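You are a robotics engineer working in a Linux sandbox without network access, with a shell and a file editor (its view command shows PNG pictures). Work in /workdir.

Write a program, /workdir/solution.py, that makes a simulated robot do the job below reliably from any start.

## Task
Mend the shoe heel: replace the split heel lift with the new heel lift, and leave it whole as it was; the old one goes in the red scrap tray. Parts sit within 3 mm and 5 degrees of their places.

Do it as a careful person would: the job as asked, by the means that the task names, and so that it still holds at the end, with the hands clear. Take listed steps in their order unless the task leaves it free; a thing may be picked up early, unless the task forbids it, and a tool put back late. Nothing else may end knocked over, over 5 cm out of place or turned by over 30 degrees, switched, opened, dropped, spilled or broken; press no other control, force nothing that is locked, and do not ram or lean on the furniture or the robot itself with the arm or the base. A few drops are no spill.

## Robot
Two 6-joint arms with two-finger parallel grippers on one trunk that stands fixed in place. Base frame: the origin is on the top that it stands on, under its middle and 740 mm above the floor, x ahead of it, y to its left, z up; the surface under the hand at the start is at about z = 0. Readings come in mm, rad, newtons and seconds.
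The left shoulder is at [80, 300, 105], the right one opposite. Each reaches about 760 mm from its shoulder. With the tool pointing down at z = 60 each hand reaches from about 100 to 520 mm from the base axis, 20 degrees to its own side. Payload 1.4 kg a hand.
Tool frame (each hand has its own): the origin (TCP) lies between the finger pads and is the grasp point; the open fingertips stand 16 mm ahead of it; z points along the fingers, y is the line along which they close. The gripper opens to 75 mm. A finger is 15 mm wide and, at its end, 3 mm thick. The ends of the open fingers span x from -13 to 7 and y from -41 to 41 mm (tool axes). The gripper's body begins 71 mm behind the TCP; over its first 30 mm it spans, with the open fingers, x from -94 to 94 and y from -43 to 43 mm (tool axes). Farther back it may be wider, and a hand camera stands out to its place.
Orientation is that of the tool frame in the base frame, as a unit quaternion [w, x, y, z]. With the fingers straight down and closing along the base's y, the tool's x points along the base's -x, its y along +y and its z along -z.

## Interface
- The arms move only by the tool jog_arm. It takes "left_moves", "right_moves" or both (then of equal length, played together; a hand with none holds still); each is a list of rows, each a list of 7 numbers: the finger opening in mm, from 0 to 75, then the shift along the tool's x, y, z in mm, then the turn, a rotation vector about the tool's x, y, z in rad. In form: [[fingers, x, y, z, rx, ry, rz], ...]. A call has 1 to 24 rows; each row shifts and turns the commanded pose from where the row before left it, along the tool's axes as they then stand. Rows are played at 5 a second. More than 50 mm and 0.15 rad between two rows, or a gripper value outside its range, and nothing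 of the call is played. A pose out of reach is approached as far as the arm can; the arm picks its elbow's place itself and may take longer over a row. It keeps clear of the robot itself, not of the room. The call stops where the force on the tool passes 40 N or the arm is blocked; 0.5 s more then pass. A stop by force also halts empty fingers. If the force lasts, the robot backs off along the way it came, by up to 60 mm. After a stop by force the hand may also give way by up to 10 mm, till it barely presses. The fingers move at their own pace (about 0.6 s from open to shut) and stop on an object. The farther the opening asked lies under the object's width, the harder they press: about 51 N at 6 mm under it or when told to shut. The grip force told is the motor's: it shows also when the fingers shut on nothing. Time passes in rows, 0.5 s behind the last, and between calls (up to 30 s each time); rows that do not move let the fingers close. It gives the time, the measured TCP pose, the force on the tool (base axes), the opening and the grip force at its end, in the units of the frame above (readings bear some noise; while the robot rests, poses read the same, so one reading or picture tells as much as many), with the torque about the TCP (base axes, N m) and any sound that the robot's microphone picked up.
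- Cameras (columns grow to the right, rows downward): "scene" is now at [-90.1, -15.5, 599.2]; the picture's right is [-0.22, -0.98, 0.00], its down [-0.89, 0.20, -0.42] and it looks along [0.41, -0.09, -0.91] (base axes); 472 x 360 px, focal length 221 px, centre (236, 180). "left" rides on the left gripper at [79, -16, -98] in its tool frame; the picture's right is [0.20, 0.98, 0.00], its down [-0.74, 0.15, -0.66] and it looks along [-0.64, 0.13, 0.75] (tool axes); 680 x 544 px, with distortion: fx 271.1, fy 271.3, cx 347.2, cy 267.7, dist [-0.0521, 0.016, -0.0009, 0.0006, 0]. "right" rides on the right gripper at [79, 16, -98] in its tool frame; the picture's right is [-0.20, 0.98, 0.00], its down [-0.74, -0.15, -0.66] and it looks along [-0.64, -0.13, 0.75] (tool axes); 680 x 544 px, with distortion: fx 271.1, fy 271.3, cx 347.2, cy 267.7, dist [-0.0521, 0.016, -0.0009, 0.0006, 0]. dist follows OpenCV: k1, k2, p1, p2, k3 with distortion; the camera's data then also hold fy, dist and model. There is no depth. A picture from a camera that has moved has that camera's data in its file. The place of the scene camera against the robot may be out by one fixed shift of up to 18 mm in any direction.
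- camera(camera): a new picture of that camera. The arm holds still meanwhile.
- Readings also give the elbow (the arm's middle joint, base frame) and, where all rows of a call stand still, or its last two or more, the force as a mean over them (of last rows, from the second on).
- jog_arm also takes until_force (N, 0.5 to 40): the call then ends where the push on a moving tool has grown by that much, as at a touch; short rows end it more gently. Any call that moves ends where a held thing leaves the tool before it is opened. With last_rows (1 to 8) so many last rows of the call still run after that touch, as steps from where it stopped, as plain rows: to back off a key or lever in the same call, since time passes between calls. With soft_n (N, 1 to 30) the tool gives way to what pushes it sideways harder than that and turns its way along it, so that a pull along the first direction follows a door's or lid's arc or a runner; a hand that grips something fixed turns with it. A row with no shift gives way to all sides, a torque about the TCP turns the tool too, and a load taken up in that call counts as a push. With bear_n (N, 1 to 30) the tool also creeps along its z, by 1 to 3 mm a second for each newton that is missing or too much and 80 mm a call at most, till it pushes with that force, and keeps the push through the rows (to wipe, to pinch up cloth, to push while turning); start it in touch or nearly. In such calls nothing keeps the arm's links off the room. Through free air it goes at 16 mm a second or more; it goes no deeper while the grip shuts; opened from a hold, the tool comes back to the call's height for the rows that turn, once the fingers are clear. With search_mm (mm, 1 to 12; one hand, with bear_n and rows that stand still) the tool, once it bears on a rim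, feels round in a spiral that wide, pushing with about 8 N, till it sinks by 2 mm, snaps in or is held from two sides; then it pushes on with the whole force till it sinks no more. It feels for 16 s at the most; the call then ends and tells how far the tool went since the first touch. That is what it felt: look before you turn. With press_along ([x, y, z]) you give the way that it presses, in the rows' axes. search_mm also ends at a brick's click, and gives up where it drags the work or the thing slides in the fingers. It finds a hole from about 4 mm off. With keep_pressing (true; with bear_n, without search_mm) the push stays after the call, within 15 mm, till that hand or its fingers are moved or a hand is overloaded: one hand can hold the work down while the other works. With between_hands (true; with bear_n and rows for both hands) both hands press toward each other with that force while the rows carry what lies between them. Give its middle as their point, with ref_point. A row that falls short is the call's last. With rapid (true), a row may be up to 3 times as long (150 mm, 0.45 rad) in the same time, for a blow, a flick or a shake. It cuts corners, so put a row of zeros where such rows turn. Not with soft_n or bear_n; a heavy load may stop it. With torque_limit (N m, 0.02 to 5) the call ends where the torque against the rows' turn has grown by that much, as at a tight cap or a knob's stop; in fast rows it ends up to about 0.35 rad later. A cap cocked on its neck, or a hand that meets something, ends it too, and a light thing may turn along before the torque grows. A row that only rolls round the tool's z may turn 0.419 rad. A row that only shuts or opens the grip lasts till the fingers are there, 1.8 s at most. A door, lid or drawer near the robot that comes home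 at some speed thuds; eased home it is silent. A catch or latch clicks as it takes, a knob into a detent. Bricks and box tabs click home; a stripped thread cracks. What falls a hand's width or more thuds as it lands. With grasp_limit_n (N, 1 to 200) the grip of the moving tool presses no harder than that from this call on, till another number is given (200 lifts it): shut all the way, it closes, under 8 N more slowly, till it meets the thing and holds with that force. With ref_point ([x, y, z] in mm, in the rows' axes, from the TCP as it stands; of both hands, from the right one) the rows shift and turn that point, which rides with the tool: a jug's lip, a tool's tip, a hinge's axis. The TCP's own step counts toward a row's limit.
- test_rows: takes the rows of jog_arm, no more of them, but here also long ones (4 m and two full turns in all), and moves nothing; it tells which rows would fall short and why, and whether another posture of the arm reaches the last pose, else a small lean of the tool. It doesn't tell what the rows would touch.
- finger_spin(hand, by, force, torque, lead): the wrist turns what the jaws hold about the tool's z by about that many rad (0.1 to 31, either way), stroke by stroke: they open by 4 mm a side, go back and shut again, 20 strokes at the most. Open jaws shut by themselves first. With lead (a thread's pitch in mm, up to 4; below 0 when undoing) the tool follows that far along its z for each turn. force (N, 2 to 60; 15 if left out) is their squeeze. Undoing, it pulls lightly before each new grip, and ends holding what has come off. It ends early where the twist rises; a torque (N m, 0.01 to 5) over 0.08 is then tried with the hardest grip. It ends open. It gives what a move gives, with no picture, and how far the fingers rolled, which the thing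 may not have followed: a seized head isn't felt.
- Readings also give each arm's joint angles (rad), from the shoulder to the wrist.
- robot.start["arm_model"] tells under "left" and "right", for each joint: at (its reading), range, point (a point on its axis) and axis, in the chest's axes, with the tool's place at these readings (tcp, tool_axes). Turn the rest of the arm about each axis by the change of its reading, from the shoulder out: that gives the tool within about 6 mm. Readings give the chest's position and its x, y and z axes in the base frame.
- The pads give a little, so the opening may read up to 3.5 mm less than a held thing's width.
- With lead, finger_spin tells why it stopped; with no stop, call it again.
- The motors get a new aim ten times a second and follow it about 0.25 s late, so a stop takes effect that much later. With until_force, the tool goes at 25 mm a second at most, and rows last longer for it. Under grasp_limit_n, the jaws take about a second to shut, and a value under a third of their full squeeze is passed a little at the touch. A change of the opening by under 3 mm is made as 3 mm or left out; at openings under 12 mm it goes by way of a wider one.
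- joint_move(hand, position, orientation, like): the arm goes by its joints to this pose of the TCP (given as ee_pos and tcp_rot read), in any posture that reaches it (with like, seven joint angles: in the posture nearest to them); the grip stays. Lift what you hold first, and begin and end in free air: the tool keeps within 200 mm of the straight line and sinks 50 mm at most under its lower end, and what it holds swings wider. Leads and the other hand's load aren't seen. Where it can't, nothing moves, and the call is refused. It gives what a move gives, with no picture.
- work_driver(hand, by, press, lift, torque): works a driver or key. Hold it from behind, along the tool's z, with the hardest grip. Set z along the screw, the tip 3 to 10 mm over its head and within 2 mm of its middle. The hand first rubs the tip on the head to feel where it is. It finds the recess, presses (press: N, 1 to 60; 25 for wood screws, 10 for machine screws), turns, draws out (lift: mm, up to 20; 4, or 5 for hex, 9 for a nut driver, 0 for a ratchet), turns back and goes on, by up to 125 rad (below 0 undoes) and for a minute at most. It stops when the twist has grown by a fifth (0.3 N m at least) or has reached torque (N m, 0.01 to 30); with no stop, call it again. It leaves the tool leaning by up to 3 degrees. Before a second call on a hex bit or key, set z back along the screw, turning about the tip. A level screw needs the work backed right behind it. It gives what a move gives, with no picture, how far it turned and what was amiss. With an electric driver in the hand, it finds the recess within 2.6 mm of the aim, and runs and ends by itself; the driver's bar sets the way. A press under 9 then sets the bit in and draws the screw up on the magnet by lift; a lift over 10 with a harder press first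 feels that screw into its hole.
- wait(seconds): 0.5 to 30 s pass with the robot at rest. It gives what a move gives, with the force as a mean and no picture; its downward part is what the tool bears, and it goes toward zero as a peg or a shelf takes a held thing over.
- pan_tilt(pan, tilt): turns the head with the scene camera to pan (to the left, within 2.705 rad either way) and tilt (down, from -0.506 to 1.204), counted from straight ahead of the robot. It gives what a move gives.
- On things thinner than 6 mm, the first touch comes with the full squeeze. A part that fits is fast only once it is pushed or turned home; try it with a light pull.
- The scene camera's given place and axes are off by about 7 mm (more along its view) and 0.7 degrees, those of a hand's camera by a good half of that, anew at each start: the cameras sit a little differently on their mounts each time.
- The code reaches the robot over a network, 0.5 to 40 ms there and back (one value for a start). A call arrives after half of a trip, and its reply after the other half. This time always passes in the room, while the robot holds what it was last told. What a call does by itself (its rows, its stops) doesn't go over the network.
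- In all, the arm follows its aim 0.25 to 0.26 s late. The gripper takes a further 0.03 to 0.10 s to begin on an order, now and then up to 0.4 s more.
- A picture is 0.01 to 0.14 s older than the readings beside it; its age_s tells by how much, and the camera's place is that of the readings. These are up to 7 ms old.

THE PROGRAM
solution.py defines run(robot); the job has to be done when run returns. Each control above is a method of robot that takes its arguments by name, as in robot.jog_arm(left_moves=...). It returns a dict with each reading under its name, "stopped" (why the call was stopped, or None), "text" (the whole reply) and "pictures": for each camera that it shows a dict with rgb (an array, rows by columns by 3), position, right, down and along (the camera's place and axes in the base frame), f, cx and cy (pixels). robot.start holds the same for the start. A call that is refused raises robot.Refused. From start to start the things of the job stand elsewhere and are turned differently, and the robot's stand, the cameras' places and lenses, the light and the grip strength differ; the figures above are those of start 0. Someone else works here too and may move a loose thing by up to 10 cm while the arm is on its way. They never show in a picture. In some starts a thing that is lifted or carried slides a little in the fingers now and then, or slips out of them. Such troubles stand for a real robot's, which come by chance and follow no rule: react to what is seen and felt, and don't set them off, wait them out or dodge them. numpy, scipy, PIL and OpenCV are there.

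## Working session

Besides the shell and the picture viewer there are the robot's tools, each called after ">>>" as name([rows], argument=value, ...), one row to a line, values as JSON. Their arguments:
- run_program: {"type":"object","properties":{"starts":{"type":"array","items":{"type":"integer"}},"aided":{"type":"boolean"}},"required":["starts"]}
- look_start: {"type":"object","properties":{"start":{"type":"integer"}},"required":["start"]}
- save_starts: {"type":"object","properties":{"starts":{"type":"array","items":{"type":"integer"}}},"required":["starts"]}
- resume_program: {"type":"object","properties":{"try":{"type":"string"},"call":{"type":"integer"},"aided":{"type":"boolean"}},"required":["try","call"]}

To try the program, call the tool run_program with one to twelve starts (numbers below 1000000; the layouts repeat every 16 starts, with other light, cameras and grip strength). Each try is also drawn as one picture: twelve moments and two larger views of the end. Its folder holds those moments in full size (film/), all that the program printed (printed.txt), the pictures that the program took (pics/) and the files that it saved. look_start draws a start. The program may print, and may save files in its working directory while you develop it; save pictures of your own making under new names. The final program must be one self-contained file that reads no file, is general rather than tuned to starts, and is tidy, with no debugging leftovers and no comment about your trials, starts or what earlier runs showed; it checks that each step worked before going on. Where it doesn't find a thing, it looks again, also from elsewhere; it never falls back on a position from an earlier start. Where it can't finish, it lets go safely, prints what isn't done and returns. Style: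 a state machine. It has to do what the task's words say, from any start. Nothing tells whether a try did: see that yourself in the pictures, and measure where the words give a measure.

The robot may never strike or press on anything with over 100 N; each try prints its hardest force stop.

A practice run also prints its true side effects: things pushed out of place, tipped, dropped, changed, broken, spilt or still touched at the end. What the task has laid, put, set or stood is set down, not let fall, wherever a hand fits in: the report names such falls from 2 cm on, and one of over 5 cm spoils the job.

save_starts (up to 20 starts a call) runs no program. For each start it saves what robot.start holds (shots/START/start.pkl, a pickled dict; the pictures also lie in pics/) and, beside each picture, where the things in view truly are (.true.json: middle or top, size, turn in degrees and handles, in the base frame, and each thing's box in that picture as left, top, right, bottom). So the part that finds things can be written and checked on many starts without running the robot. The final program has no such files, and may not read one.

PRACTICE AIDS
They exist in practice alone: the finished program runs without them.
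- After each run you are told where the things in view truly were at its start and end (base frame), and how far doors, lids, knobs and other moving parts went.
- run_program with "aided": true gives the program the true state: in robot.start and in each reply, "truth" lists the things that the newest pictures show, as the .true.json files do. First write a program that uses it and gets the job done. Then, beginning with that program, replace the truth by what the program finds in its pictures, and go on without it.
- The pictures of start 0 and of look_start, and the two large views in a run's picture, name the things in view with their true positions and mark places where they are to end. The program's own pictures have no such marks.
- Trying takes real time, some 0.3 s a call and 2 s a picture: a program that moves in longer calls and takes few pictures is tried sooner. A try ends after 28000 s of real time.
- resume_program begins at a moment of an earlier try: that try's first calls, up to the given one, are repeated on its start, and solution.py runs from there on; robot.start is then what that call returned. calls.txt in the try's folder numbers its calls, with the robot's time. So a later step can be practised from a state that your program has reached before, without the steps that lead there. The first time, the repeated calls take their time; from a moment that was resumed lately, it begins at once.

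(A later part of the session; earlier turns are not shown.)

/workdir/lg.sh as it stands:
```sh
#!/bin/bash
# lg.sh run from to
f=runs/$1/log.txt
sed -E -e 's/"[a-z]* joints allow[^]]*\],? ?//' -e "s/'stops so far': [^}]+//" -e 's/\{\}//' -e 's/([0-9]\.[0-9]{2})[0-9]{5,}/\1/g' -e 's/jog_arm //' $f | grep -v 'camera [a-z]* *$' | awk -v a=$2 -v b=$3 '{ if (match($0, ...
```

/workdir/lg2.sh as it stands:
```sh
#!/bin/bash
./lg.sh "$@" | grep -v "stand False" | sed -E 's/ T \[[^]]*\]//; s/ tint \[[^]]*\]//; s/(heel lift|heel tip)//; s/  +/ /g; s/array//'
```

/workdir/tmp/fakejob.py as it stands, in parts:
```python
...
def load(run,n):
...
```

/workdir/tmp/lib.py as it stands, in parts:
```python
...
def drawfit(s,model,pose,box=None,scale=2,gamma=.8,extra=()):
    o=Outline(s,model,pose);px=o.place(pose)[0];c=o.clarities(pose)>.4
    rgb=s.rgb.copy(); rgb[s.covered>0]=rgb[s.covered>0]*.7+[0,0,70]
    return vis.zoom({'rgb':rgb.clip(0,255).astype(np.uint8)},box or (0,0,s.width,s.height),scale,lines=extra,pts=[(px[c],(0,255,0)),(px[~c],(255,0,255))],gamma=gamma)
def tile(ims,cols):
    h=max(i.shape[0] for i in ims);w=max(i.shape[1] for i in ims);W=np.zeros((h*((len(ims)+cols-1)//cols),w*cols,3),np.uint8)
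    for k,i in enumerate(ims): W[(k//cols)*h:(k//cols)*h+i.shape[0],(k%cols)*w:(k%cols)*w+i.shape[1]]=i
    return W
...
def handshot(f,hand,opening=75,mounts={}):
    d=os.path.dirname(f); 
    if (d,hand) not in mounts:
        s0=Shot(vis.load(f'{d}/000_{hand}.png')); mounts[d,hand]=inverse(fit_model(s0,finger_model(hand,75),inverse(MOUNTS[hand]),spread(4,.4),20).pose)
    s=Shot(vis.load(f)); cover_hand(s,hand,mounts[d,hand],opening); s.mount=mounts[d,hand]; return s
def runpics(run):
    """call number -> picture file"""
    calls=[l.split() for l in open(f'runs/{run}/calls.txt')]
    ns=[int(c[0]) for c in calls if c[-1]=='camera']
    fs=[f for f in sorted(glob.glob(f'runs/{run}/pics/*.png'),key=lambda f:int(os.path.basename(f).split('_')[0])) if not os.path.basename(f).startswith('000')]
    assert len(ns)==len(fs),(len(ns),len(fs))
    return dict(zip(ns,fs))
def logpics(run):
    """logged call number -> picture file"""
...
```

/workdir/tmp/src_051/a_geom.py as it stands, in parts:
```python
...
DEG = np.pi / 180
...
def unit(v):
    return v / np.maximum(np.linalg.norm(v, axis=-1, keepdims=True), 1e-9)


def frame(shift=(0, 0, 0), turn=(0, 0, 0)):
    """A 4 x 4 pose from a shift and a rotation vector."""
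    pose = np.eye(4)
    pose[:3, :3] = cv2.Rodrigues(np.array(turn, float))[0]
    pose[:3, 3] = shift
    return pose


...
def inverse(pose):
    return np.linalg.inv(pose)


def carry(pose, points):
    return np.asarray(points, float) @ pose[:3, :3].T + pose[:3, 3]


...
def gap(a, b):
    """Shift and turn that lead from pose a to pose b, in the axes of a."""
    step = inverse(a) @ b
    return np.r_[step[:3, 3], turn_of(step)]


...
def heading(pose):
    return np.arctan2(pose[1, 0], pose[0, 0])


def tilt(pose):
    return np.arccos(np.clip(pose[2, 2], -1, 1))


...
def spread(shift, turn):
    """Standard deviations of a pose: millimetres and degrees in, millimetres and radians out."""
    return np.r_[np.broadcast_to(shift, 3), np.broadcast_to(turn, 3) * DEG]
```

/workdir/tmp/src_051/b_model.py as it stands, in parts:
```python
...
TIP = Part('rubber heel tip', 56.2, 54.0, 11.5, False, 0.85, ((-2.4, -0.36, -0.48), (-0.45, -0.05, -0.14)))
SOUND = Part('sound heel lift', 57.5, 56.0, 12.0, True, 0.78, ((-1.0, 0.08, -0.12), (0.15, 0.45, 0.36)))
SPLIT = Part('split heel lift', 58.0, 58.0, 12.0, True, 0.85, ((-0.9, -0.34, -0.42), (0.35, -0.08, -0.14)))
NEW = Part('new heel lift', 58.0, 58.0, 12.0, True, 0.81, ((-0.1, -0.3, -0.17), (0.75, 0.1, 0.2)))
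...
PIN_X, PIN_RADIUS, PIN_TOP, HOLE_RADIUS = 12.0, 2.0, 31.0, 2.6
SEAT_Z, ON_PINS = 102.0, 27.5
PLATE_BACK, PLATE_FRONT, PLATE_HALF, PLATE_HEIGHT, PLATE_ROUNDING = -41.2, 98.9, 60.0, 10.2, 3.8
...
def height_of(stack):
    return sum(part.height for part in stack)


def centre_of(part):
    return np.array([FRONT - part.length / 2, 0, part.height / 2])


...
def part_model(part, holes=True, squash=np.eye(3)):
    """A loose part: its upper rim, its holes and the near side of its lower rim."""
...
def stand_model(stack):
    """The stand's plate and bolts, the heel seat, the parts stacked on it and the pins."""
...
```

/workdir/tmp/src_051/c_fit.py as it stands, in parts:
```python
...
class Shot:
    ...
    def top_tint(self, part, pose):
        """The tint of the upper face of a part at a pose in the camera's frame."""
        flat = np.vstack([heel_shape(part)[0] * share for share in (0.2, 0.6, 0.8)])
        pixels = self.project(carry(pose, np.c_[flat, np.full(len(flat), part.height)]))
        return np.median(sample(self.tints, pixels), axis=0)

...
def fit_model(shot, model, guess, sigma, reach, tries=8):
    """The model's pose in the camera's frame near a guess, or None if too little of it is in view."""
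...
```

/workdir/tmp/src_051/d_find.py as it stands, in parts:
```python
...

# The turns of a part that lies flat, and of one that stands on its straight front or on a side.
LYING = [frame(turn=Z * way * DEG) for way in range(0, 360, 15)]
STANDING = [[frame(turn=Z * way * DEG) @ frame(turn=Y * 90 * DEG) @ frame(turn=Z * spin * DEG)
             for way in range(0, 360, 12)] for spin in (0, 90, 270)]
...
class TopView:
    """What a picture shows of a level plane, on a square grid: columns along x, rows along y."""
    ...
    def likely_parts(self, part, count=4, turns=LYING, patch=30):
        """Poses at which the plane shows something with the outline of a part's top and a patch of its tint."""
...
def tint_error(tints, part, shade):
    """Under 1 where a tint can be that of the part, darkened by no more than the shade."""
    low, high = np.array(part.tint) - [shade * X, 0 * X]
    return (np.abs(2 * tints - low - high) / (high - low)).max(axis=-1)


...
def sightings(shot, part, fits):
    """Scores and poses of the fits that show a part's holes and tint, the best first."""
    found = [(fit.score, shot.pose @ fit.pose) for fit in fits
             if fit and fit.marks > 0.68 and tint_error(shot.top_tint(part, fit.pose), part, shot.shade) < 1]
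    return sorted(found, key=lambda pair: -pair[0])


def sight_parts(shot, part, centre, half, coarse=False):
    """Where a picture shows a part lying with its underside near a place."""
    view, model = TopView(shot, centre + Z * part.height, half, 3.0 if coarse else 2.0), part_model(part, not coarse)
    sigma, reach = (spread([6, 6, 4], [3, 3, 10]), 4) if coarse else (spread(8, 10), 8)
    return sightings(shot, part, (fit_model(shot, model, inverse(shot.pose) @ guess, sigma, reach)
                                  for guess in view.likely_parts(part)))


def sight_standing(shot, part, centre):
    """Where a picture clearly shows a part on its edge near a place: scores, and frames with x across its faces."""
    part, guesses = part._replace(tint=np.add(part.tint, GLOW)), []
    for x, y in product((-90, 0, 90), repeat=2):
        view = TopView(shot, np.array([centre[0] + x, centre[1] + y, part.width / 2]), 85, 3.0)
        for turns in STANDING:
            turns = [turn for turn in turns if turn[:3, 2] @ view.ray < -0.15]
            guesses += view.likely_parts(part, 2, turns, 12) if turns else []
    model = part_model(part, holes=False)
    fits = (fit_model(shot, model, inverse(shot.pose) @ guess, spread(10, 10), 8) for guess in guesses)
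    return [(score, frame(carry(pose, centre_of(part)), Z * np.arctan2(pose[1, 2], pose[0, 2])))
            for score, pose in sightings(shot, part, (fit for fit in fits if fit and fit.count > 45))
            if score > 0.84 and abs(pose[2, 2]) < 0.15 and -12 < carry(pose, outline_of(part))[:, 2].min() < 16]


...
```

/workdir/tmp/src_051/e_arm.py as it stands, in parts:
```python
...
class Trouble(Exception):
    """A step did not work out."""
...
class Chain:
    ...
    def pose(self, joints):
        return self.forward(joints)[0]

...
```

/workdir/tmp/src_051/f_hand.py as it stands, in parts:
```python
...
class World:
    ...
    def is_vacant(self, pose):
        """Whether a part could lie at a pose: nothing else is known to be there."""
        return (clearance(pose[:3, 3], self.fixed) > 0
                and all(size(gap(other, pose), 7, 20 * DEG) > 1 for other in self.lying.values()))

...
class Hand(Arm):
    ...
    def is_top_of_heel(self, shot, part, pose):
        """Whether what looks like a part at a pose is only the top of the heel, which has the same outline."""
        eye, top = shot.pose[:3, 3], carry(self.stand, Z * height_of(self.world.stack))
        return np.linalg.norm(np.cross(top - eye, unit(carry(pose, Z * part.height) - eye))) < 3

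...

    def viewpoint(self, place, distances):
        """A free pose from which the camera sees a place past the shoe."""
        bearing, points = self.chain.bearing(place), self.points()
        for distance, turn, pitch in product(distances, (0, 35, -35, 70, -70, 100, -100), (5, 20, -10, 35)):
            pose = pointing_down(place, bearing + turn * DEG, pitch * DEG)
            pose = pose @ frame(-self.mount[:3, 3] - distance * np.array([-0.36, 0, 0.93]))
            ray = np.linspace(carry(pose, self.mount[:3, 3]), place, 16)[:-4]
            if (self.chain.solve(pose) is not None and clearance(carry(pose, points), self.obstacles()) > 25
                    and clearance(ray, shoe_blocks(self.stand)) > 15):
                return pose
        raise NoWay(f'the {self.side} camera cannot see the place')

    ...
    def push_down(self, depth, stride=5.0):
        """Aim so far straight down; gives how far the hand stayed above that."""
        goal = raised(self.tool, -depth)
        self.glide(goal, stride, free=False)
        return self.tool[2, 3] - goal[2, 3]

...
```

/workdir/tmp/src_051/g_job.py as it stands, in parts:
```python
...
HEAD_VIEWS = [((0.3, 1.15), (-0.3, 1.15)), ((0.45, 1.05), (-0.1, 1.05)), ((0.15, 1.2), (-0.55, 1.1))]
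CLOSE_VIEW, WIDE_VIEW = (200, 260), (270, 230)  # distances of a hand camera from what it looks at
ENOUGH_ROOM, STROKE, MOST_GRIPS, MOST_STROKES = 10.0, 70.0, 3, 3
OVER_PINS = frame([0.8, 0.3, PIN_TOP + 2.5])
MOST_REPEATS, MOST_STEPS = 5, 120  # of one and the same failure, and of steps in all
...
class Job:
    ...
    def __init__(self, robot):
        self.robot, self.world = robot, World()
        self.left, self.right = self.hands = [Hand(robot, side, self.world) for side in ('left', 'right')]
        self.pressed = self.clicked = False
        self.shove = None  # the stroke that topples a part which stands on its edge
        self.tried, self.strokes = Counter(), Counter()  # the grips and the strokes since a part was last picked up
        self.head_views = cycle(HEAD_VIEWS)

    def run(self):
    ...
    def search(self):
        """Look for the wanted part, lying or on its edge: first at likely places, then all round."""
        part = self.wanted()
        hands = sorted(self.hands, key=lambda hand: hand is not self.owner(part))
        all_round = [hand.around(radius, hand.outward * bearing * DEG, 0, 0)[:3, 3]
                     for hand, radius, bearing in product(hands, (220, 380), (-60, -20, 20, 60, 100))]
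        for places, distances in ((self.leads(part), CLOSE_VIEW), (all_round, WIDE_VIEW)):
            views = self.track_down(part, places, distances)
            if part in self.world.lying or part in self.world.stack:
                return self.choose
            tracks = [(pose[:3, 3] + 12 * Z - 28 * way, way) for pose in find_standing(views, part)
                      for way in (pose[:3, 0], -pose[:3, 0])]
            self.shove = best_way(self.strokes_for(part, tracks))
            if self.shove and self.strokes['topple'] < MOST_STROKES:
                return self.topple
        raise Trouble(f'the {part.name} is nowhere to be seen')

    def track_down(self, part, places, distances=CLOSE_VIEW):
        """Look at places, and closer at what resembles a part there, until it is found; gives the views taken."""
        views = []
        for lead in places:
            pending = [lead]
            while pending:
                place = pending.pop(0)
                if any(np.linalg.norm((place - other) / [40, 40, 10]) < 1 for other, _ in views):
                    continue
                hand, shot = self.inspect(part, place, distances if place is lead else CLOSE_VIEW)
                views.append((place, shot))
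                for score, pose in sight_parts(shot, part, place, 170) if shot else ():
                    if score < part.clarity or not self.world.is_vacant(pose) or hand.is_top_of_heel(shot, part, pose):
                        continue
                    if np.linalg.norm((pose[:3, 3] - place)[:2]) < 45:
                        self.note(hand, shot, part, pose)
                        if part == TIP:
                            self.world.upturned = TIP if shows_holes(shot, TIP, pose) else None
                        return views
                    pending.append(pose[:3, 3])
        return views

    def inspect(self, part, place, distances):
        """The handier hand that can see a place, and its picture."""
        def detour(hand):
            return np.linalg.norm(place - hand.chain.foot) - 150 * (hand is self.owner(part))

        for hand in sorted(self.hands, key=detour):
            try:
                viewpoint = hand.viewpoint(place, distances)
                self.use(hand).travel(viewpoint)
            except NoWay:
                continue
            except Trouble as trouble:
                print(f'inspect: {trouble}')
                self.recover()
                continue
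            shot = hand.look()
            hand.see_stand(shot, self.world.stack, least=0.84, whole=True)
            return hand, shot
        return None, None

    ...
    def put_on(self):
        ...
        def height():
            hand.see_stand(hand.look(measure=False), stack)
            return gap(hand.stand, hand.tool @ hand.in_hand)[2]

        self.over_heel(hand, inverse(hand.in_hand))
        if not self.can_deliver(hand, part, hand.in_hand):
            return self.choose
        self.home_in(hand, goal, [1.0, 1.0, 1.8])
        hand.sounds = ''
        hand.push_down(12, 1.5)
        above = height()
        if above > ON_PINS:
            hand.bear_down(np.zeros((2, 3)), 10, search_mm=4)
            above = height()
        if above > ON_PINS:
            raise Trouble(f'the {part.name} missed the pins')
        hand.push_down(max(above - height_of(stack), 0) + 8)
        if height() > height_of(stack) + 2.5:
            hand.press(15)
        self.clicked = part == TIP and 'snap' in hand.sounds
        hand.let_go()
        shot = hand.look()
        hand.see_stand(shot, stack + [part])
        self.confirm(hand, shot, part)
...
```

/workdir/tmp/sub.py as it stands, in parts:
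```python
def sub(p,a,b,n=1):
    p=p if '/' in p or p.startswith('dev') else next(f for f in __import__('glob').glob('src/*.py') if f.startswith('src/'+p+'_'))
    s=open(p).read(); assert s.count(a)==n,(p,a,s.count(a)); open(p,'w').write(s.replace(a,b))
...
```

```bash
cd /workdir && cat > tmp/t.py <<'EOF'
exec(open('tmp/lib.py').read())
run='052_start209'
rp=runpics(run)
print({k:os.path.basename(v) for k,v in rp.items() if 195<k<240})
stand=frame([250,171,SEAT_Z],Z*-90*DEG)@frame([1.7,0,0])
ims=[]
for n in (238,241,243,245):
    s=handshot(f'runs/{run}/pics/{n}_left.png','left'); s.shade=1.0
    f=fit_model(s,stand_model([NEW,SOUND]),inverse(s.pose)@stand,spread(6,4),30)
    st=s.pose@f.pose
    print(n,'stand',f.score,f.count,st[:3,3],tilt(st)/DEG)
    s.pose=stand@inverse(f.pose) if f.score>.75 else s.pose
    print('  eye',s.pose[:3,3])
    for place in (carry(stand,[0,0,29]),carry(stand,[0,0,24])):
        view=TopView(s,place+Z*TIP.height,170,2.0)
        gs=view.likely_parts(TIP)
        for g in gs:
            ft=fit_model(s,part_model(TIP),inverse(s.pose)@g,spread(8,10),8)
            if ft:
                p=s.pose@ft.pose
                eye, top = s.pose[:3, 3], carry(stand, Z * 24)
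                d=np.linalg.norm(np.cross(top - eye, unit(carry(p, Z * TIP.height) - eye)))
                print('    guess',g[:3,3],round(heading(g)/DEG),'->',round(ft.score,2),ft.count,p[:3,3],round(heading(p)/DEG),round(tilt(p)/DEG),'tint',s.top_tint(TIP,ft.pose),round(float(tint_error(s.top_tint(TIP,ft.pose),TIP,1.0)),2),'d',round(d,1))
        print()
    ft=fit_model(s,part_model(TIP),inverse(s.pose)@stand@frame([0,0,29]),spread(4,6),16)
    if ft:
        p=s.pose@ft.pose; print('   direct',round(ft.score,2),ft.count,gap(stand,p)[:3],gap(stand,p)[3:]/DEG,s.top_tint(TIP,ft.pose))
        ims.append(drawfit(s,part_model(TIP),ft.pose,(200,60,480,320),2))
cv2.imwrite('tmp/m.png',tile(ims,2)[...,::-1])
EOF
python3 - < tmp/t.py
```

```text
{196: '229_left.png', 198: '231_left.png', 205: '238_left.png', 207: '241_left.png', 209: '243_left.png', 211: '245_left.png', 215: '249_scene.png', 217: '251_scene.png', 219: '253_left.png', 221: '255_left.png', 223: '257_left.png', 225: '259_left.png', 227: '262_left.png', 229: '264_left.png', 231: '266_left.png', 233: '268_left.png', 235: '270_left.png', 237: '273_left.png', 239: '275_left.png'}
238 stand 0.8552823453011996 160 [245.04 166.69  95.72] 1.890692095475584
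  eye [229.65 277.3  261.85]
    guess [248.  173.3 131. ] -75 -> 0.89 68 [248.33 174.18 134.22] -89 12 tint [-1.45 -0.17 -0.26] 0.32 d 10.0
    guess [100.  119.3 131. ] -150 -> 0.84 70 [ 91.12 113.16 132.99] -148 9 tint [-1.21 -0.12 -0.22] 0.54 d 120.4

    guess [250.  169.3 126. ] -75 -> 0.88 68 [248.36 174.1  134.13] -89 12 tint [-1.45 -0.17 -0.26] 0.32 d 10.0
    guess [100.  119.3 126. ] -150 -> 0.77 70 [ 93.13 113.84 129.95] -138 5 tint [-1.26 -0.09 -0.21] 0.72 d 119.4
    guess [118.  141.3 126. ] -135 -> 0.61 69 [120.76 140.02 127.32] -138 6 tint [-0.42 -0.1  -0.2 ] 1.02 d 109.1

   direct 0.88 68 [-4.56 -1.56 31.87] [-11.43   1.5    1.44] [-1.45 -0.17 -0.26]
241 stand 0.8255362454573135 157 [252.51 164.86  95.98] 1.3219611377836356
  eye [139.57 249.66 278.83]
    guess [248.  173.3 131. ] -90 -> 0.86 72 [240.96 176.69 137.54] -88 6 tint [-1.14 -0.19 -0.29] 0.53 d 8.5
    guess [414.   31.3 131. ] -45 -> 0.73 52 [404.85  26.41 126.84] -36 8 tint [-1.13 -0.06 -0.18] 0.91 d 91.2

    guess [252.  171.3 126. ] -90 -> 0.96 71 [252.43 169.96 128.45] -89 12 tint [-1.13 -0.19 -0.29] 0.54 d 12.7
    guess [420.   23.3 126. ] -45 -> 0.84 54 [422.84  13.05 140.31] -48 14 tint [-0.9  -0.56 -0.72] 2.43 d 100.0

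   direct 0.81 72 [-3.34 -1.19 26.62] [-2.13  0.8   1.36] [-1.14 -0.19 -0.29]
243 stand 0.8157695828393593 154 [251.43 163.46  95.86] 1.4048776688434457
  eye [142.43 243.57 276.75]
    guess [248.  173.3 131. ] -90 -> 0.87 71 [240.55 176.77 138.26] -89 7 tint [-1.18 -0.18 -0.28] 0.5 d 8.4
    guess [412.   31.3 131. ] -45 -> 0.71 70 [411.03  27.31 127.47] -42 11 tint [-1.07 -0.07 -0.2 ] 0.85 d 92.2

    guess [252.  171.3 126. ] -90 -> 0.81 71 [253.83 169.96 122.74] -90 2 tint [-1.18 -0.18 -0.27] 0.5 d 8.0
    guess [420.   21.3 126. ] -45 -> 0.75 70 [420.65  18.4  122.28] -43 11 tint [-1.06 -0.08 -0.2 ] 0.82 d 92.3
    guess [372.   21.3 126. ] 0 -> 0.73 45 [377.58  24.88 134.5 ] 5 9 tint [-1.08 -0.09 -0.2 ] 0.74 d 92.9

   direct 0.83 71 [-2.13  0.7  24.47] [-0.84 -0.21  0.76] [-1.18 -0.18 -0.28]
245 stand 0.9336801302212792 179 [248.93 161.03  97.64] 1.9941404538215746
  eye [167.24 377.   140.57]

    guess [340.  285.3 126. ] 75 -> 0.38 38 [340.29 286.35 125.96] 70 1 tint [-0.6  -0.29 -0.22] 0.9 d 146.3
    guess [218.  317.3 126. ] -30 -> 0.75 43 [210.82 317.51 123.27] -30 5 tint [-0.6  -0.04 -0.15] 1.08 d 57.2
```

```bash
cd /workdir && cat > tmp/t.py <<'EOF'
import glob,re,numpy as np,collections
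np.set_printoptions(precision=2,suppress=True,linewidth=170)
rows=[]
for f in sorted(glob.glob('runs/0[2-5]*/log.txt')):
    if int(f[5:8])<27: continue
    blocks=re.split(r'\n(?=== )',open(f).read())
    for b,nxt in zip(blocks,blocks[1:]):
        if not b.startswith('== put_on') or 'DROP' in b: continue
        part=b.split()[2]
        i=b.find('push (12')
        if i<0: continue
        num=lambda s:[float(x) for x in re.findall(r'-?\d+\.?\d*',s)]
        pre=re.findall(r'held@stand \[([^\]]*)\] \[([^\]]*)\]',b[:i]); post=re.findall(r'held@stand \[([^\]]*)\] \[([^\]]*)\]',b[i:])
        if not pre or not post: continue
        short=float(re.search(r'push \(12, 1.5\) (\S+)',b).group(1))
        searched='since the first touch' in b
        out='missed' if 'missed the pins' in b else 'trouble' if '!!' in b else 'regrip' if nxt.startswith('== pick_up '+part) else 'ok'
        rows.append((f[5:-8],part,num(pre[-1][0]),num(pre[-1][1]),[num(p[0]) for p in post],short,searched,out))
print(len(rows),collections.Counter((r[1],r[6],r[7]) for r in rows))
for part in ('new','sound','rubber'):
    ok=[r for r in rows if r[1]==part and not r[6] and r[7]=='ok']
    pre=np.array([r[2] for r in ok]); p1=np.array([r[4][0] for r in ok]); p2=np.array([r[4][1] for r in ok])
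    print(part,len(ok),'pre',pre.mean(0),pre.std(0),'p1',p1.mean(0),p1.std(0),np.percentile(p1[:,2],[0,50,95,99,100]),'p2',p2.mean(0),p2.std(0),np.percentile(p2[:,2],[0,50,95,99,100]))
for r in rows:
    if r[6] or r[7]!='ok': print(r)
import pickle; pickle.dump(rows,open('tmp/puton.pkl','wb'))
EOF
python3 - < tmp/t.py
```

```text
300 Counter({('new', False, 'ok'): 95, ('sound', False, 'ok'): 90, ('rubber', False, 'ok'): 89, ('rubber', True, 'missed'): 11, ('sound', True, 'ok'): 5, ('new', True, 'missed'): 3, ('rubber', True, 'ok'): 2, ('rubber', False, 'regrip'): 2, ('rubber', True, 'regrip'): 1, ('new', True, 'ok'): 1, ('sound', True, 'missed'): 1})
new 95 pre [ 0.76  0.2  33.4 ] [0.49 0.56 0.88] p1 [ 0.6   0.07 20.09] [0.41 0.41 1.31] [16.   20.3  21.93 22.8  22.8 ] p2 [0.68 0.11 0.2 ] [0.43 0.38 0.32] [-0.6  0.2  0.7  1.2  1.2]
sound 90 pre [ 0.91  0.38 33.42] [0.63 0.52 0.8 ] p1 [ 1.1   0.46 19.96] [0.44 0.49 1.47] [16.4  20.15 21.95 23.05 24.3 ] p2 [ 1.19  0.29 11.32] [0.43 0.46 0.4 ] [10.6  11.2  12.15 12.31 12.4 ]
rubber 89 pre [ 0.97  0.28 33.37] [0.6  0.54 0.78] p1 [ 1.19  0.3  24.18] [0.42 0.4  0.56] [22.6  24.2  25.   25.24 25.5 ] p2 [ 1.27  0.36 24.29] [0.46 0.38 0.62] [22.6  24.3  25.1  25.42 25.6 ]
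('027_start21', 'new', [1.0, -0.1, 33.6], [-0.4, 0.9, -0.2], [[2.3, 0.2, 30.2], [2.5, 2.5, 31.5]], 7.9, True, 'missed')
('027_start23', 'rubber', [-0.5, -0.8, 32.9], [0.2, 0.7, 0.4], [[-0.9, -1.0, 29.1], [1.1, 0.3, 23.6], [1.3, 0.3, 23.5]], 8.0, True, 'ok')
('027_start30', 'sound', [-0.4, 0.6, 33.2], [-0.1, 0.2, 0.0], [[-1.0, -0.2, 29.2], [0.9, 0.5, 11.5], [0.9, 0.5, 11.6]], 8.2, True, 'ok')
('028_start41', 'sound', [-0.5, 1.6, 33.5], [-0.0, -0.1, -0.3], [[-0.6, 1.5, 29.0], [1.9, 0.9, 11.4], [2.1, 1.1, 11.6]], 7.1, True, 'ok')
('028_start45', 'rubber', [1.3, 0.9, 33.1], [-0.1, -0.1, -0.1], [[2.2, 1.6, 29.9], [2.7, 2.1, 30.0]], 8.2, True, 'missed')
('033_start104', 'rubber', [1.7, 0.0, 32.3], [0.2, 0.0, -0.0], [[2.0, 0.3, 27.9], [2.4, 1.0, 28.4]], 7.1, True, 'missed')
('033_start104', 'rubber', [0.6, 0.2, 34.5], [0.1, -0.1, -0.2], [[0.1, -0.5, 28.2], [0.7, 0.1, 28.3]], 5.1, True, 'missed')
('033_start104', 'rubber', [1.0, -0.7, 33.0], [-0.2, -0.2, -0.4], [[0.6, -1.3, 28.0], [1.2, -0.7, 28.2]], 6.7, True, 'missed')
('033_start104', 'rubber', [0.5, 0.0, 33.1], [0.1, -0.1, -0.3], [[-0.0, -0.7, 28.0], [0.7, 0.0, 28.0]], 6.8, True, 'missed')
('033_start104', 'rubber', [0.6, 0.4, 32.4], [-0.0, 0.1, 0.1], [[1.0, 0.9, 28.4], [1.6, 1.3, 28.3]], 7.1, True, 'missed')
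('033_start97', 'sound', [0.5, 0.1, 32.7], [-0.4, -0.2, -0.3], [[-0.5, -1.3, 28.6], [1.5, 0.4, 11.5], [1.6, 0.4, 11.9]], 7.6, True, 'ok')
('036_start142', 'rubber', [-0.4, 0.5, 32.7], [0.2, 0.0, 0.2], [[-0.7, -0.0, 28.2], [1.9, 0.2, 24.0], [1.7, 0.3, 24.3]], 7.6, True, 'ok')
('036_start148', 'rubber', [1.0, 0.8, 32.0], [0.2, -0.7, 0.2], [[1.4, 1.1, 27.6], [2.0, 1.8, 27.5], [2.0, 1.9, 27.6]], 6.6, True, 'regrip')
('036_start149', 'rubber', [1.0, -0.3, 32.7], [-0.2, -0.0, -0.1], [[1.7, 0.4, 24.5], [1.8, 0.5, 24.7]], 3.3, False, 'regrip')
('048_start165', 'new', [0.9, 0.0, 32.9], [0.4, 0.0, 0.1], [[2.0, 0.3, 30.8], [0.6, 0.4, 1.9], [0.7, 0.3, 2.2]], 9.4, True, 'ok')
('049_start161', 'rubber', [1.6, 1.0, 33.4], [0.1, -0.4, -0.2], [[1.9, 1.0, 27.9], [2.2, 1.7, 28.2]], 6.3, True, 'missed')
('049_start161', 'rubber', [1.0, -0.4, 32.9], [-0.2, 0.2, -0.6], [[0.9, -0.7, 28.5], [0.8, -0.3, 29.1]], 7.4, True, 'missed')
('049_start161', 'rubber', [0.6, -0.3, 33.0], [-0.1, -0.1, -0.6], [[0.6, -0.5, 28.3], [0.6, -0.2, 28.9]], 7.1, True, 'missed')
('049_start161', 'rubber', [0.6, -0.6, 33.4], [-0.2, 0.0, -0.4], [[0.4, -1.0, 28.3], [0.7, -0.6, 28.8]], 7.2, True, 'missed')
('049_start161', 'rubber', [0.4, 0.6, 34.4], [-0.1, 0.1, -0.1], [[0.6, 0.8, 28.6], [0.8, 1.3, 29.1]], 5.9, True, 'missed')
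('051_start168', 'sound', [1.0, -0.6, 33.3], [-0.2, 0.3, 0.0], [[0.3, -1.3, 28.6], [1.2, 0.9, 11.2], [1.1, 1.1, 11.1]], 7.0, True, 'ok')
('051_start172', 'sound', [1.6, 0.4, 32.3], [-0.0, 0.0, -0.7], [[2.7, 0.9, 29.7], [4.0, 1.1, 30.4]], 8.8, True, 'missed')
('051_start179', 'sound', [0.0, 0.8, 33.9], [-0.2, 0.2, -0.1], [[-0.8, 0.1, 29.0], [0.8, 0.6, 11.4], [0.9, 0.7, 11.6]], 6.3, True, 'ok')
('051_start180', 'new', [1.5, -0.3, 32.1], [-0.4, 0.6, 0.1], [[2.2, 0.2, 30.3], [2.4, 1.0, 31.1]], 9.3, True, 'missed')
('053_start219', 'new', [1.1, 0.5, 32.2], [0.0, 0.5, -0.1], [[2.2, 1.4, 30.0], [2.8, 1.5, 31.2]], 8.5, True, 'missed')
('053_start219', 'rubber', [1.4, 1.1, 32.3], [0.1, -0.6, -0.4], [[2.5, 1.9, 27.2], [2.4, 1.9, 27.7]], 6.0, False, 'regrip')
```

```bash
cd /workdir && cat tmp/drop_hook.py && cat tmp/sub.py && ./lg2.sh 051_start176 0 9999 | grep -n -E '^==|DROP|!!' | head -60
```

```text
_send0 = Arm.send; _drop = {'rng': None, 'left': 4, 'rate': 0.012}
def _send(self, steps, **options):
    if _drop['rng'] is None: _drop['rng'] = np.random.default_rng(int(np.asarray(self.robot.start['pictures']['scene']['rgb'], np.int64).sum()) + self.robot.n)
    rng = _drop['rng']; moving = [k for k, s in enumerate(steps) if np.abs(s[:3]).sum() > 3]
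    if self.held and not options and _drop['left'] and moving and self.held not in self.world.stack and self.tool[2, 3] > 45 and rng.random() < _drop['rate'] * len(moving):
        k = int(rng.choice(moving)); _drop['left'] -= 1
        rows = [[0.0 if i < k else 66.0, *map(float, s)] for i, s in enumerate(list(steps[:k + 2]))] + [[66.0] + [0.0] * 6] * 2
        self.reply = self.robot.jog_arm(**{f'{self.side}_moves': rows[:24]})
        self.reply = self.robot.jog_arm(**{f'{self.side}_moves': [[0.0] * 7] * 5})
        self.aim = None
        t = self.robot.r.camera(camera='scene').get('truth', []) + self.robot.r.camera(camera=self.side).get('truth', []); self.robot.n += 2
        t = [(np.round(x['centre']).tolist(), round(x['yaw']), x.get('tilt')) for x in t if x['name'] == self.held.name and 'centre' in x][:1]
        _p('   DROP', self.held.name, self.tool[:3, 3], t); _seq.append(f'[DROP {self.tool[:3, 3].round()} -> {t}]')
        if self.reading('opening') > 20: raise Trouble('caught again')
        return
    _send0(self, steps, **options)
Arm.send = _send
def sub(p,a,b,n=1):
    p=p if '/' in p or p.startswith('dev') else next(f for f in __import__('glob').glob('src/*.py') if f.startswith('src/'+p+'_'))
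    s=open(p).read(); assert s.count(a)==n,(p,a,s.count(a)); open(p,'w').write(s.replace(a,b))
def between(p,a,b,new):
    f=next(f for f in __import__('glob').glob('src/*.py') if f.startswith('src/'+p+'_'))
    s=open(f).read(); i=s.index(a); k=s.index(b,i) if b else len(s); open(f,'w').write(s[:i]+new+s[k:])
1:== survey rubber t=0 #0
9:== take_off rubber t=16.2 #10
30:== park rubber t=37.4 #26
42:== take_off sound t=58.0 #36
60:== park sound t=75.5 #50
72:== take_off split t=96.6 #60
98:== scrap split t=124.0 #80
103: DROP split [ 309.6 -300.2 143. ] [([311.0, -306.0, 10.0], -179, 0)]
104: !! Trouble('the split slipped out of the fingers') 
105:== recover split t=133.0 #86
109:== search split t=137.4 #89
114:== pick_up split t=139.1 #91
131:== scrap split t=149.9 #102
147:== pick_up new t=169.3 #115
165:== put_on new t=188.1 #127
168: DROP new [375.7 197.7 76.2] [([388.0, 218.0, 6.0], 24, 0)]
169: !! Trouble('the new slipped out of the fingers') 
170:== recover new t=193.8 #131
174:== search new t=198.1 #134
179:== pick_up new t=200.1 #136
196:== put_on new t=211.7 #147
199: DROP new [345.5 154.8 82. ] [([344.0, 155.0, 6.0], -20, 0)]
200: !! Trouble('the new slipped out of the fingers') 
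201:== recover new t=217.5 #151
205:== search new t=221.8 #154
210:== pick_up new t=223.2 #156
227:== put_on new t=233.6 #167
248:== pick_up sound t=250.2 #180
266:== put_on sound t=266.6 #192
300:== pick_up rubber t=292.6 #212
321:== put_on rubber t=310.6 #226
324: DROP rubber [362.6 305.4 75.8] [([352.0, 341.0, 22.0], 1, 39)]
325: !! Trouble('the rubber slipped out of the fingers') 
326:== recover rubber t=318.1 #230
330:== search rubber t=322.3 #233
456: !! Trouble('the rubber is nowhere to be seen') 0.61/71 0.71/71 0.70/69 0.62/69 0.65/70 0.67/72 0.95/65
457:== recover rubber t=484.8 #317
461:== search rubber t=513.5 #320
596: !! Trouble('the rubber is nowhere to be seen') 0.78/70 0.68/69 0.74/70 0.65/70 0.78/55 0.94/65 0.59/68
597:== recover rubber t=696.6 #408
601:== search rubber t=725.4 #411
726:== pick_up rubber t=880.4 #491
736: !! Trouble('the rubber is not where it was') 
737:== recover rubber t=885.6 #495
741:== pick_up rubber t=889.7 #498
746:== search rubber t=892.0 #500
874: !! Trouble('the rubber is nowhere to be seen') 0.69/70 0.68/69 0.79/69 0.62/70 0.50/78 0.71/66 0.76/69
875:== recover rubber t=1054.3 #583
879:== search rubber t=1083.3 #586
1016: !! Trouble('the rubber is nowhere to be seen') 0.66/71 0.80/70 0.60/69 0.74/70 0.64/78 0.83/66 0.70/46
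1017:== recover rubber t=1264.0 #674
1021:== search rubber t=1293.6 #677
1159: !! Trouble('the rubber is nowhere to be seen') 0.63/70 0.77/70 0.83/70 0.63/53 0.70/70 0.63/53 0.61/66
1160:== recover rubber t=1487.1 #768
1164:== recover rubber t=1512.7 #771
```

```bash
cd /workdir && cat > tmp/t.py <<'EOF'
exec(open('tmp/lib.py').read())
import re
num=lambda s:[float(x) for x in re.findall(r'-?\d+\.?\d*',s)]
cases=[]
for f in sorted(glob.glob('runs/0[45]*/log.txt')):
    run=f[5:-8]; txt=open(f).read()
    if 'DROP' not in txt or 'survey' not in txt.split('\n')[0]: continue
    try: lp=logpics(run)
    except Exception as e: print(run,e); continue
    truthp={}; cam=None; state=None
    for l in txt.split('\n'):
        if l.startswith('=='):
            state=l.split()[1]
            if state in('put_on','park','scrap','turn_over','topple','draw_out') and len(l.split())>2: truthp.pop(l.split()[2],None)
        m=re.match(r'\s+DROP (\w+) heel \w+ \[.*?\] (.*)',l)
        if m:
            v=num(m.group(2))
            if len(v)>=5: truthp[m.group(1)]=v
        m=re.match(r'\s+#(\d+) camera (\w+)',l)
        if m: cam=(int(m.group(1)),m.group(2))
        m=re.match(r'\s+inspect (\w+) heel \w+ \[(.*?)\] (\w+)',l)
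        if m and m.group(3)!='None' and m.group(1) in truthp and state=='search' and cam[0] in lp and lp[cam[0]].endswith(cam[1]+'.png'):
            cases.append((run,cam[0],lp[cam[0]],cam[1],m.group(1),num(m.group(2)),truthp[m.group(1)]))
import collections
print(len(cases)); print(collections.Counter((c[0],c[4],tuple(c[6])) for c in cases if c[6][4]>8 and c[6][4]<172))
pickle.dump(cases,open('tmp/leancases.pkl','wb'))
print(collections.Counter(c[4] for c in cases))
EOF
python3 - < tmp/t.py
```

```text
387
Counter({('051_start176', 'rubber', (352.0, 341.0, 22.0, 1.0, 39.0)): 205, ('050_start175', 'rubber', (314.0, 393.0, 19.0, 24.0, 30.0)): 59, ('050_start161', 'sound', (278.0, 398.0, 18.0, 131.0, 163.0)): 9, ('050_start174', 'new', (332.0, 369.0, 21.0, 60.0, 17.0)): 6, ('051_start178', 'rubber', (349.0, 300.0, 16.0, -2.0, 17.0)): 2, ('048_start163', 'sound', (312.0, 174.0, 11.0, -67.0, 10.0)): 1, ('048_start166', 'sound', (279.0, 106.0, 18.0, -63.0, 17.0)): 1, ('048_start166', 'new', (322.0, 189.0, 13.0, -10.0, 10.0)): 1, ('048_start167', 'sound', (129.0, 550.0, 12.0, 24.0, 12.0)): 1, ('050_start171', 'rubber', (342.0, 142.0, 15.0, -11.0, 159.0)): 1, ('050_start173', 'rubber', (307.0, 123.0, 12.0, -5.0, 167.0)): 1, ('050_start174', 'rubber', (241.0, 468.0, 10.0, 29.0, 9.0)): 1, ('050_start175', 'new', (306.0, 446.0, 15.0, -135.0, 19.0)): 1, ('051_start177', 'sound', (215.0, 521.0, 12.0, 55.0, 13.0)): 1, ('051_start178', 'rubber', (354.0, 299.0, 14.0, -5.0, 17.0)): 1})
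Counter({'rubber': 295, 'sound': 36, 'new': 35, 'split': 21})
```

```bash
cd /workdir && cat > tmp/lean.py <<'EOF'
exec(open('tmp/lib.py').read())
cases=pickle.load(open('tmp/leancases.pkl','rb'))
P={'rubber':TIP,'sound':SOUND,'new':NEW,'split':SPLIT}
def leaning(leans,dw=45,ds=20):
    return [frame(turn=Z*way*DEG)@frame(turn=Y*lean*DEG)@frame(turn=Z*(spin-way)*DEG) for lean in leans for way in range(0,360,dw) for spin in range(0,360,ds)]
def sight_lean(shot,part,centre,turns,count=2):
    view=TopView(shot,centre+Z*20,80,2.0)
    turns=[t for t in turns if t[:3,2]@view.ray<-0.3]
    return sightings(shot,part,(fit_model(shot,part_model(part),inverse(shot.pose)@g,spread(8,10),8) for g in view.likely_parts(part,count,turns,20)))
def show(found,part): return [(round(float(s),2),carry(p,centre_of(part)).round().tolist(),round(tilt(p)/DEG)) for s,p in found]
EOF
cat > tmp/t.py <<'EOF'
exec(open('tmp/lean.py').read())
L=leaning((15,35))
seen=set()
for run,n,f,hand,pn,place,tr in cases:
    part=P[pn]; place=np.array(place)
    if not(8<tr[4]<172) or np.linalg.norm(place[:2]-tr[:2])>70 or place[2]>60: continue
    key=(run,pn,tuple((place/25).round()))
    if key in seen: continue
    seen.add(key)
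    s=handshot(f,hand); s.shade=1.0
    t0=time.time(); a=sight_parts(s,part,place,170); t1=time.time(); b=sight_lean(s,part,place*(X+Y),L); t2=time.time()
    print(run,n,pn,tr,'|',show(a,part)[:2],'|',show(b,part),round(t1-t0,1),round(t2-t1,1))
EOF
python3 - < tmp/t.py
```

```text
048_start163 59 sound [312.0, 174.0, 11.0, -67.0, 10.0] | [(0.93, [317.0, 170.0, 8.0], 8)] | [(0.94, [315.0, 171.0, 11.0], 10)] 0.2 0.6
048_start166 56 sound [279.0, 106.0, 18.0, -63.0, 17.0] | [(0.93, [280.0, 107.0, 15.0], 14)] | [(0.93, [280.0, 108.0, 16.0], 14)] 0.2 0.5
048_start166 135 new [322.0, 189.0, 13.0, -10.0, 10.0] | [(0.94, [322.0, 192.0, 12.0], 11)] | [(0.94, [322.0, 192.0, 12.0], 11)] 0.2 0.6
048_start167 200 sound [129.0, 550.0, 12.0, 24.0, 12.0] | [(0.92, [148.0, 537.0, 13.0], 13)] | [(0.92, [148.0, 537.0, 13.0], 13)] 0.1 0.6
050_start161 74 sound [278.0, 398.0, 18.0, 131.0, 163.0] | [(0.87, [272.0, 394.0, 26.0], 9)] | [(0.86, [274.0, 396.0, 21.0], 25)] 0.1 0.6
050_start171 33 rubber [342.0, 142.0, 15.0, -11.0, 159.0] | [(0.98, [342.0, 136.0, 14.0], 15), (0.67, [281.0, 76.0, 6.0], 1)] | [(0.92, [342.0, 135.0, 13.0], 13), (0.64, [279.0, 76.0, 16.0], 27)] 0.2 0.6
050_start173 32 rubber [307.0, 123.0, 12.0, -5.0, 167.0] | [(0.97, [302.0, 122.0, 13.0], 20), (0.64, [260.0, 83.0, 11.0], 6)] | [(0.96, [302.0, 122.0, 12.0], 22), (0.62, [302.0, 139.0, 15.0], 40)] 0.3 0.6
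050_start174 33 rubber [241.0, 468.0, 10.0, 29.0, 9.0] | [(0.98, [240.0, 456.0, 12.0], 14)] | [(0.98, [240.0, 456.0, 12.0], 15)] 0.1 0.5
050_start174 141 new [332.0, 369.0, 21.0, 60.0, 17.0] | [] | [(0.97, [328.0, 361.0, 24.0], 19)] 0.3 0.6
050_start174 150 new [332.0, 369.0, 21.0, 60.0, 17.0] | [] | [(0.97, [325.0, 362.0, 24.0], 19)] 0.3 0.6
050_start174 154 new [332.0, 369.0, 21.0, 60.0, 17.0] | [(0.98, [325.0, 363.0, 24.0], 19)] | [(0.98, [325.0, 363.0, 24.0], 19)] 0.3 0.6
050_start175 35 rubber [314.0, 393.0, 19.0, 24.0, 30.0] | [(0.71, [315.0, 403.0, 4.0], 14)] | [(0.76, [305.0, 405.0, 18.0], 21)] 0.1 0.6
050_start175 44 rubber [314.0, 393.0, 19.0, 24.0, 30.0] | [(0.84, [312.0, 401.0, 13.0], 18)] | [(0.84, [312.0, 401.0, 13.0], 18)] 0.2 0.5
050_start175 50 rubber [314.0, 393.0, 19.0, 24.0, 30.0] | [(0.83, [315.0, 398.0, 12.0], 17)] | [(0.83, [314.0, 398.0, 14.0], 17)] 0.2 0.5
050_start175 84 rubber [314.0, 393.0, 19.0, 24.0, 30.0] | [(0.75, [325.0, 405.0, 1.0], 10)] | [(0.83, [315.0, 401.0, 15.0], 17)] 0.1 0.5
050_start175 256 new [306.0, 446.0, 15.0, -135.0, 19.0] | [(0.96, [305.0, 459.0, 11.0], 18)] | [(0.96, [305.0, 459.0, 12.0], 18)] 0.3 0.6
051_start176 235 rubber [352.0, 341.0, 22.0, 1.0, 39.0] | [(0.62, [354.0, 348.0, 5.0], 9)] | [(0.8, [346.0, 341.0, 21.0], 39)] 0.1 0.5
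051_start176 247 rubber [352.0, 341.0, 22.0, 1.0, 39.0] | [(0.58, [356.0, 338.0, 2.0], 7)] | [(0.88, [346.0, 343.0, 19.0], 39)] 0.1 0.5
051_start177 69 sound [215.0, 521.0, 12.0, 55.0, 13.0] | [(0.94, [218.0, 526.0, 5.0], 14)] | [(0.94, [218.0, 525.0, 5.0], 14)] 0.1 0.5
051_start178 35 rubber [349.0, 300.0, 16.0, -2.0, 17.0] | [(0.97, [352.0, 297.0, 17.0], 16)] | [(0.97, [352.0, 297.0, 17.0], 17)] 0.1 0.5
051_start178 37 rubber [349.0, 300.0, 16.0, -2.0, 17.0] | [(0.97, [349.0, 295.0, 16.0], 17), (0.54, [321.0, 296.0, 18.0], 6)] | [(0.97, [349.0, 295.0, 16.0], 17)] 0.2 0.5
```

```bash
cd /workdir && cat > tmp/t.py <<'EOF'
exec(open('tmp/lean.py').read())
L=leaning((15,35))
seen=set(); k=0
for run,n,f,hand,pn,place,tr in cases:
    part=P[pn]; place=np.array(place)
    key=(run,pn,tuple((place/25).round()))
    if key in seen: continue
    seen.add(key); k+=1
    s=handshot(f,hand); s.shade=1.0
    for pn2,part in P.items():
        if pn2!=pn and (k%3 or pn2=='split'): continue
        a=sight_parts(s,part,place,170); b=sight_lean(s,part,place,L)
        ok=lambda found:[x for x in found if x[0]>part.clarity-0.02]
        a,b=ok(a),ok(b)
        extra=[x for x in b if all(np.linalg.norm((x[1]-y[1])[:2,3])>20 for y in a)]
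        if extra: print(run,n,pn2,'place',place,'truth',tr if pn2==pn else '-','|',show(a,part),'|',show(extra,part),flush=True)
print(k)
EOF
python3 - < tmp/t.py
```

```text
050_start174 141 new place [319.2 418.    0. ] truth [332.0, 369.0, 21.0, 60.0, 17.0] | [] | [(0.97, [328.0, 361.0, 24.0], 19)]
050_start174 150 new place [340.5 373.4  14.2] truth [332.0, 369.0, 21.0, 60.0, 17.0] | [] | [(0.97, [324.0, 362.0, 24.0], 19)]
050_start175 84 rubber place [266.8 375.2   0. ] truth [314.0, 393.0, 19.0, 24.0, 30.0] | [] | [(0.83, [315.0, 401.0, 15.0], 17)]
050_start175 107 rubber place [  21.9 -516.7    0. ] truth [314.0, 393.0, 19.0, 24.0, 30.0] | [] | [(0.86, [60.0, -596.0, 18.0], 39)]
051_start176 247 rubber place [359.7 397.9   0. ] truth [352.0, 341.0, 22.0, 1.0, 39.0] | [] | [(0.88, [346.0, 343.0, 19.0], 39)]
051_start176 265 rubber place [256.7 163.5   0.3] truth [352.0, 341.0, 22.0, 1.0, 39.0] | [(0.85, [259.0, 79.0, 9.0], 6)] | [(0.86, [254.0, 100.0, 16.0], 15)]
051_start176 338 rubber place [277.6  92.1   0.4] truth [352.0, 341.0, 22.0, 1.0, 39.0] | [] | [(0.85, [264.0, 91.0, 8.0], 23)]
051_start176 491 rubber place [ 344.9 -621.1    0. ] truth [352.0, 341.0, 22.0, 1.0, 39.0] | [(0.87, [343.0, -634.0, 4.0], 6), (0.85, [319.0, -638.0, -3.0], 3)] | [(0.84, [387.0, -642.0, 11.0], 35)]
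051_start176 517 rubber place [ 340.4 -535.7    0. ] truth [352.0, 341.0, 22.0, 1.0, 39.0] | [] | [(0.88, [351.0, -615.0, 20.0], 30)]
199
```

```bash
cd /workdir && cat > tmp/t.py <<'EOF'
exec(open('tmp/sub.py').read())
sub('b','SEAT_Z, ON_PINS = 102.0, 27.5','SEAT_Z, ON_PINS = 102.0, 26.4')
sub('d','''# The turns of a part that lies flat, and of one that stands on its straight front or on a side.
LYING = [frame(turn=Z * way * DEG) for way in range(0, 360, 15)]
''','''# The turns of a part that lies flat, of one that leans, and of one that stands on its straight front or on a side.
LYING = [frame(turn=Z * way * DEG) for way in range(0, 360, 15)]
LEANING = [frame(turn=Z * way * DEG) @ frame(turn=Y * lean * DEG) @ frame(turn=Z * spin * DEG)
           for way, lean, spin in product(range(0, 360, 45), (15, 35), range(0, 360, 20))]
''')
sub('d','''def sight_standing(shot, part, centre):''','''def sight_any(shot, part, centre):
    """Where a picture clearly shows a part near a place, the best first; one that leans has to be clearer still."""
    view = TopView(shot, centre + Z * 18, 80, 2.0)
    turns = [turn for turn in LEANING if turn[:3, 2] @ view.ray < -0.3]
    leaning = sightings(shot, part, (fit_model(shot, part_model(part), inverse(shot.pose) @ guess, spread(8, 10), 8)
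                                     for guess in (view.likely_parts(part, 2, turns, 20) if turns else [])))
    found = sight_parts(shot, part, centre, 170) + [(score - 0.05, pose) for score, pose in leaning]
    return [pose for score, pose in sorted(found, key=lambda pair: -pair[0]) if score >= part.clarity]


def sight_standing(shot, part, centre):''')
sub('g','''                for score, pose in sight_parts(shot, part, place, 170) if shot else ():
                    if score < part.clarity or not self.world.is_vacant(pose) or hand.is_top_of_heel(shot, part, pose):
''','''                for pose in sight_any(shot, part, place) if shot else ():
                    if not self.world.is_vacant(pose) or hand.is_top_of_heel(shot, part, pose):
''')
sub('g','''        if above > ON_PINS:
            raise Trouble(f'the {part.name} missed the pins')
        hand.push_down(max(above - height_of(stack), 0) + 8)
        if height() > height_of(stack) + 2.5:
''','''        if above <= ON_PINS:
            hand.push_down(max(above - height_of(stack), 0) + 8)
            above = height()
        if above > ON_PINS:
            raise Trouble(f'the {part.name} missed the pins')
        if above > height_of(stack) + 2.5:
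''')
sub('f','''    def viewpoint(self, place, distances):
        """A free pose from which the camera sees a place past the shoe."""
        bearing, points = self.chain.bearing(place), self.points()
        for distance, turn, pitch in product(distances, (0, 35, -35, 70, -70, 100, -100), (5, 20, -10, 35)):
''','''    def viewpoint(self, place, distances, slant):
        """A free pose from which the camera sees a place past the shoe, turned as near to a slant as it can be."""
        bearing, points = self.chain.bearing(place), self.points()
        turns = sorted((0, 35, -35, 70, -70, 100, -100), key=lambda turn: abs(turn - slant))
        for distance, turn, pitch in product(distances, turns, (5, 20, -10, 35)):
''')
sub('g','''CLOSE_VIEW, WIDE_VIEW = (200, 260), (270, 230)  # distances of a hand camera from what it looks at
''','''CLOSE_VIEW, WIDE_VIEW = (200, 260), (270, 230)  # distances of a hand camera from what it looks at
SLANTS = (0, 70, -70, 100, -100)  # degrees by which it turns aside in one search after another
''')
sub('g','''        self.head_views = cycle(HEAD_VIEWS)
''','''        self.searches = 0  # and the searches that came to nothing
        self.head_views = cycle(HEAD_VIEWS)
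''')
sub('g','''                return self.topple
        raise Trouble(''','''                return self.topple
        self.searches += 1
        raise Trouble(''')
sub('g','hand.viewpoint(place, distances)','hand.viewpoint(place, distances, SLANTS[self.searches % len(SLANTS)])')
sub('g','''        self.tried, self.strokes = Counter(), Counter()
        del lying''','''        self.tried, self.strokes, self.searches = Counter(), Counter(), 0
        del lying''')
EOF
python3 - < tmp/t.py && cat > tmp/t.py <<'EOF'
exec(open('tmp/lib.py').read())
run='052_start209'
stand=frame([250,171,SEAT_Z],Z*-90*DEG)@frame([1.7,0,0])
for n in (238,241,243):
    s=handshot(f'runs/{run}/pics/{n}_left.png','left'); s.shade=1.0
    for place in (carry(stand,[0,0,29]),carry(stand,[0,0,24]),carry(stand,[0,0,20])):
        print(n,[(p[:3,3].round(),round(tilt(p)/DEG)) for p in sight_any(s,TIP,place)])
EOF
python3 - < tmp/t.py; awk 'length>120' src/*.py
```

```text
238 [(array([382.,  60., 133.]), 8)]
238 [(array([244., 171., 128.]), 14)]
238 [(array([244., 171., 128.]), 14)]
241 [(array([239., 174., 135.]), 1)]
241 [(array([255., 166., 123.]), 14)]
241 [(array([255., 166., 123.]), 14)]
243 [(array([242., 172., 130.]), 5)]
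243 []
243 [(array([254., 164., 123.]), 14)]
```

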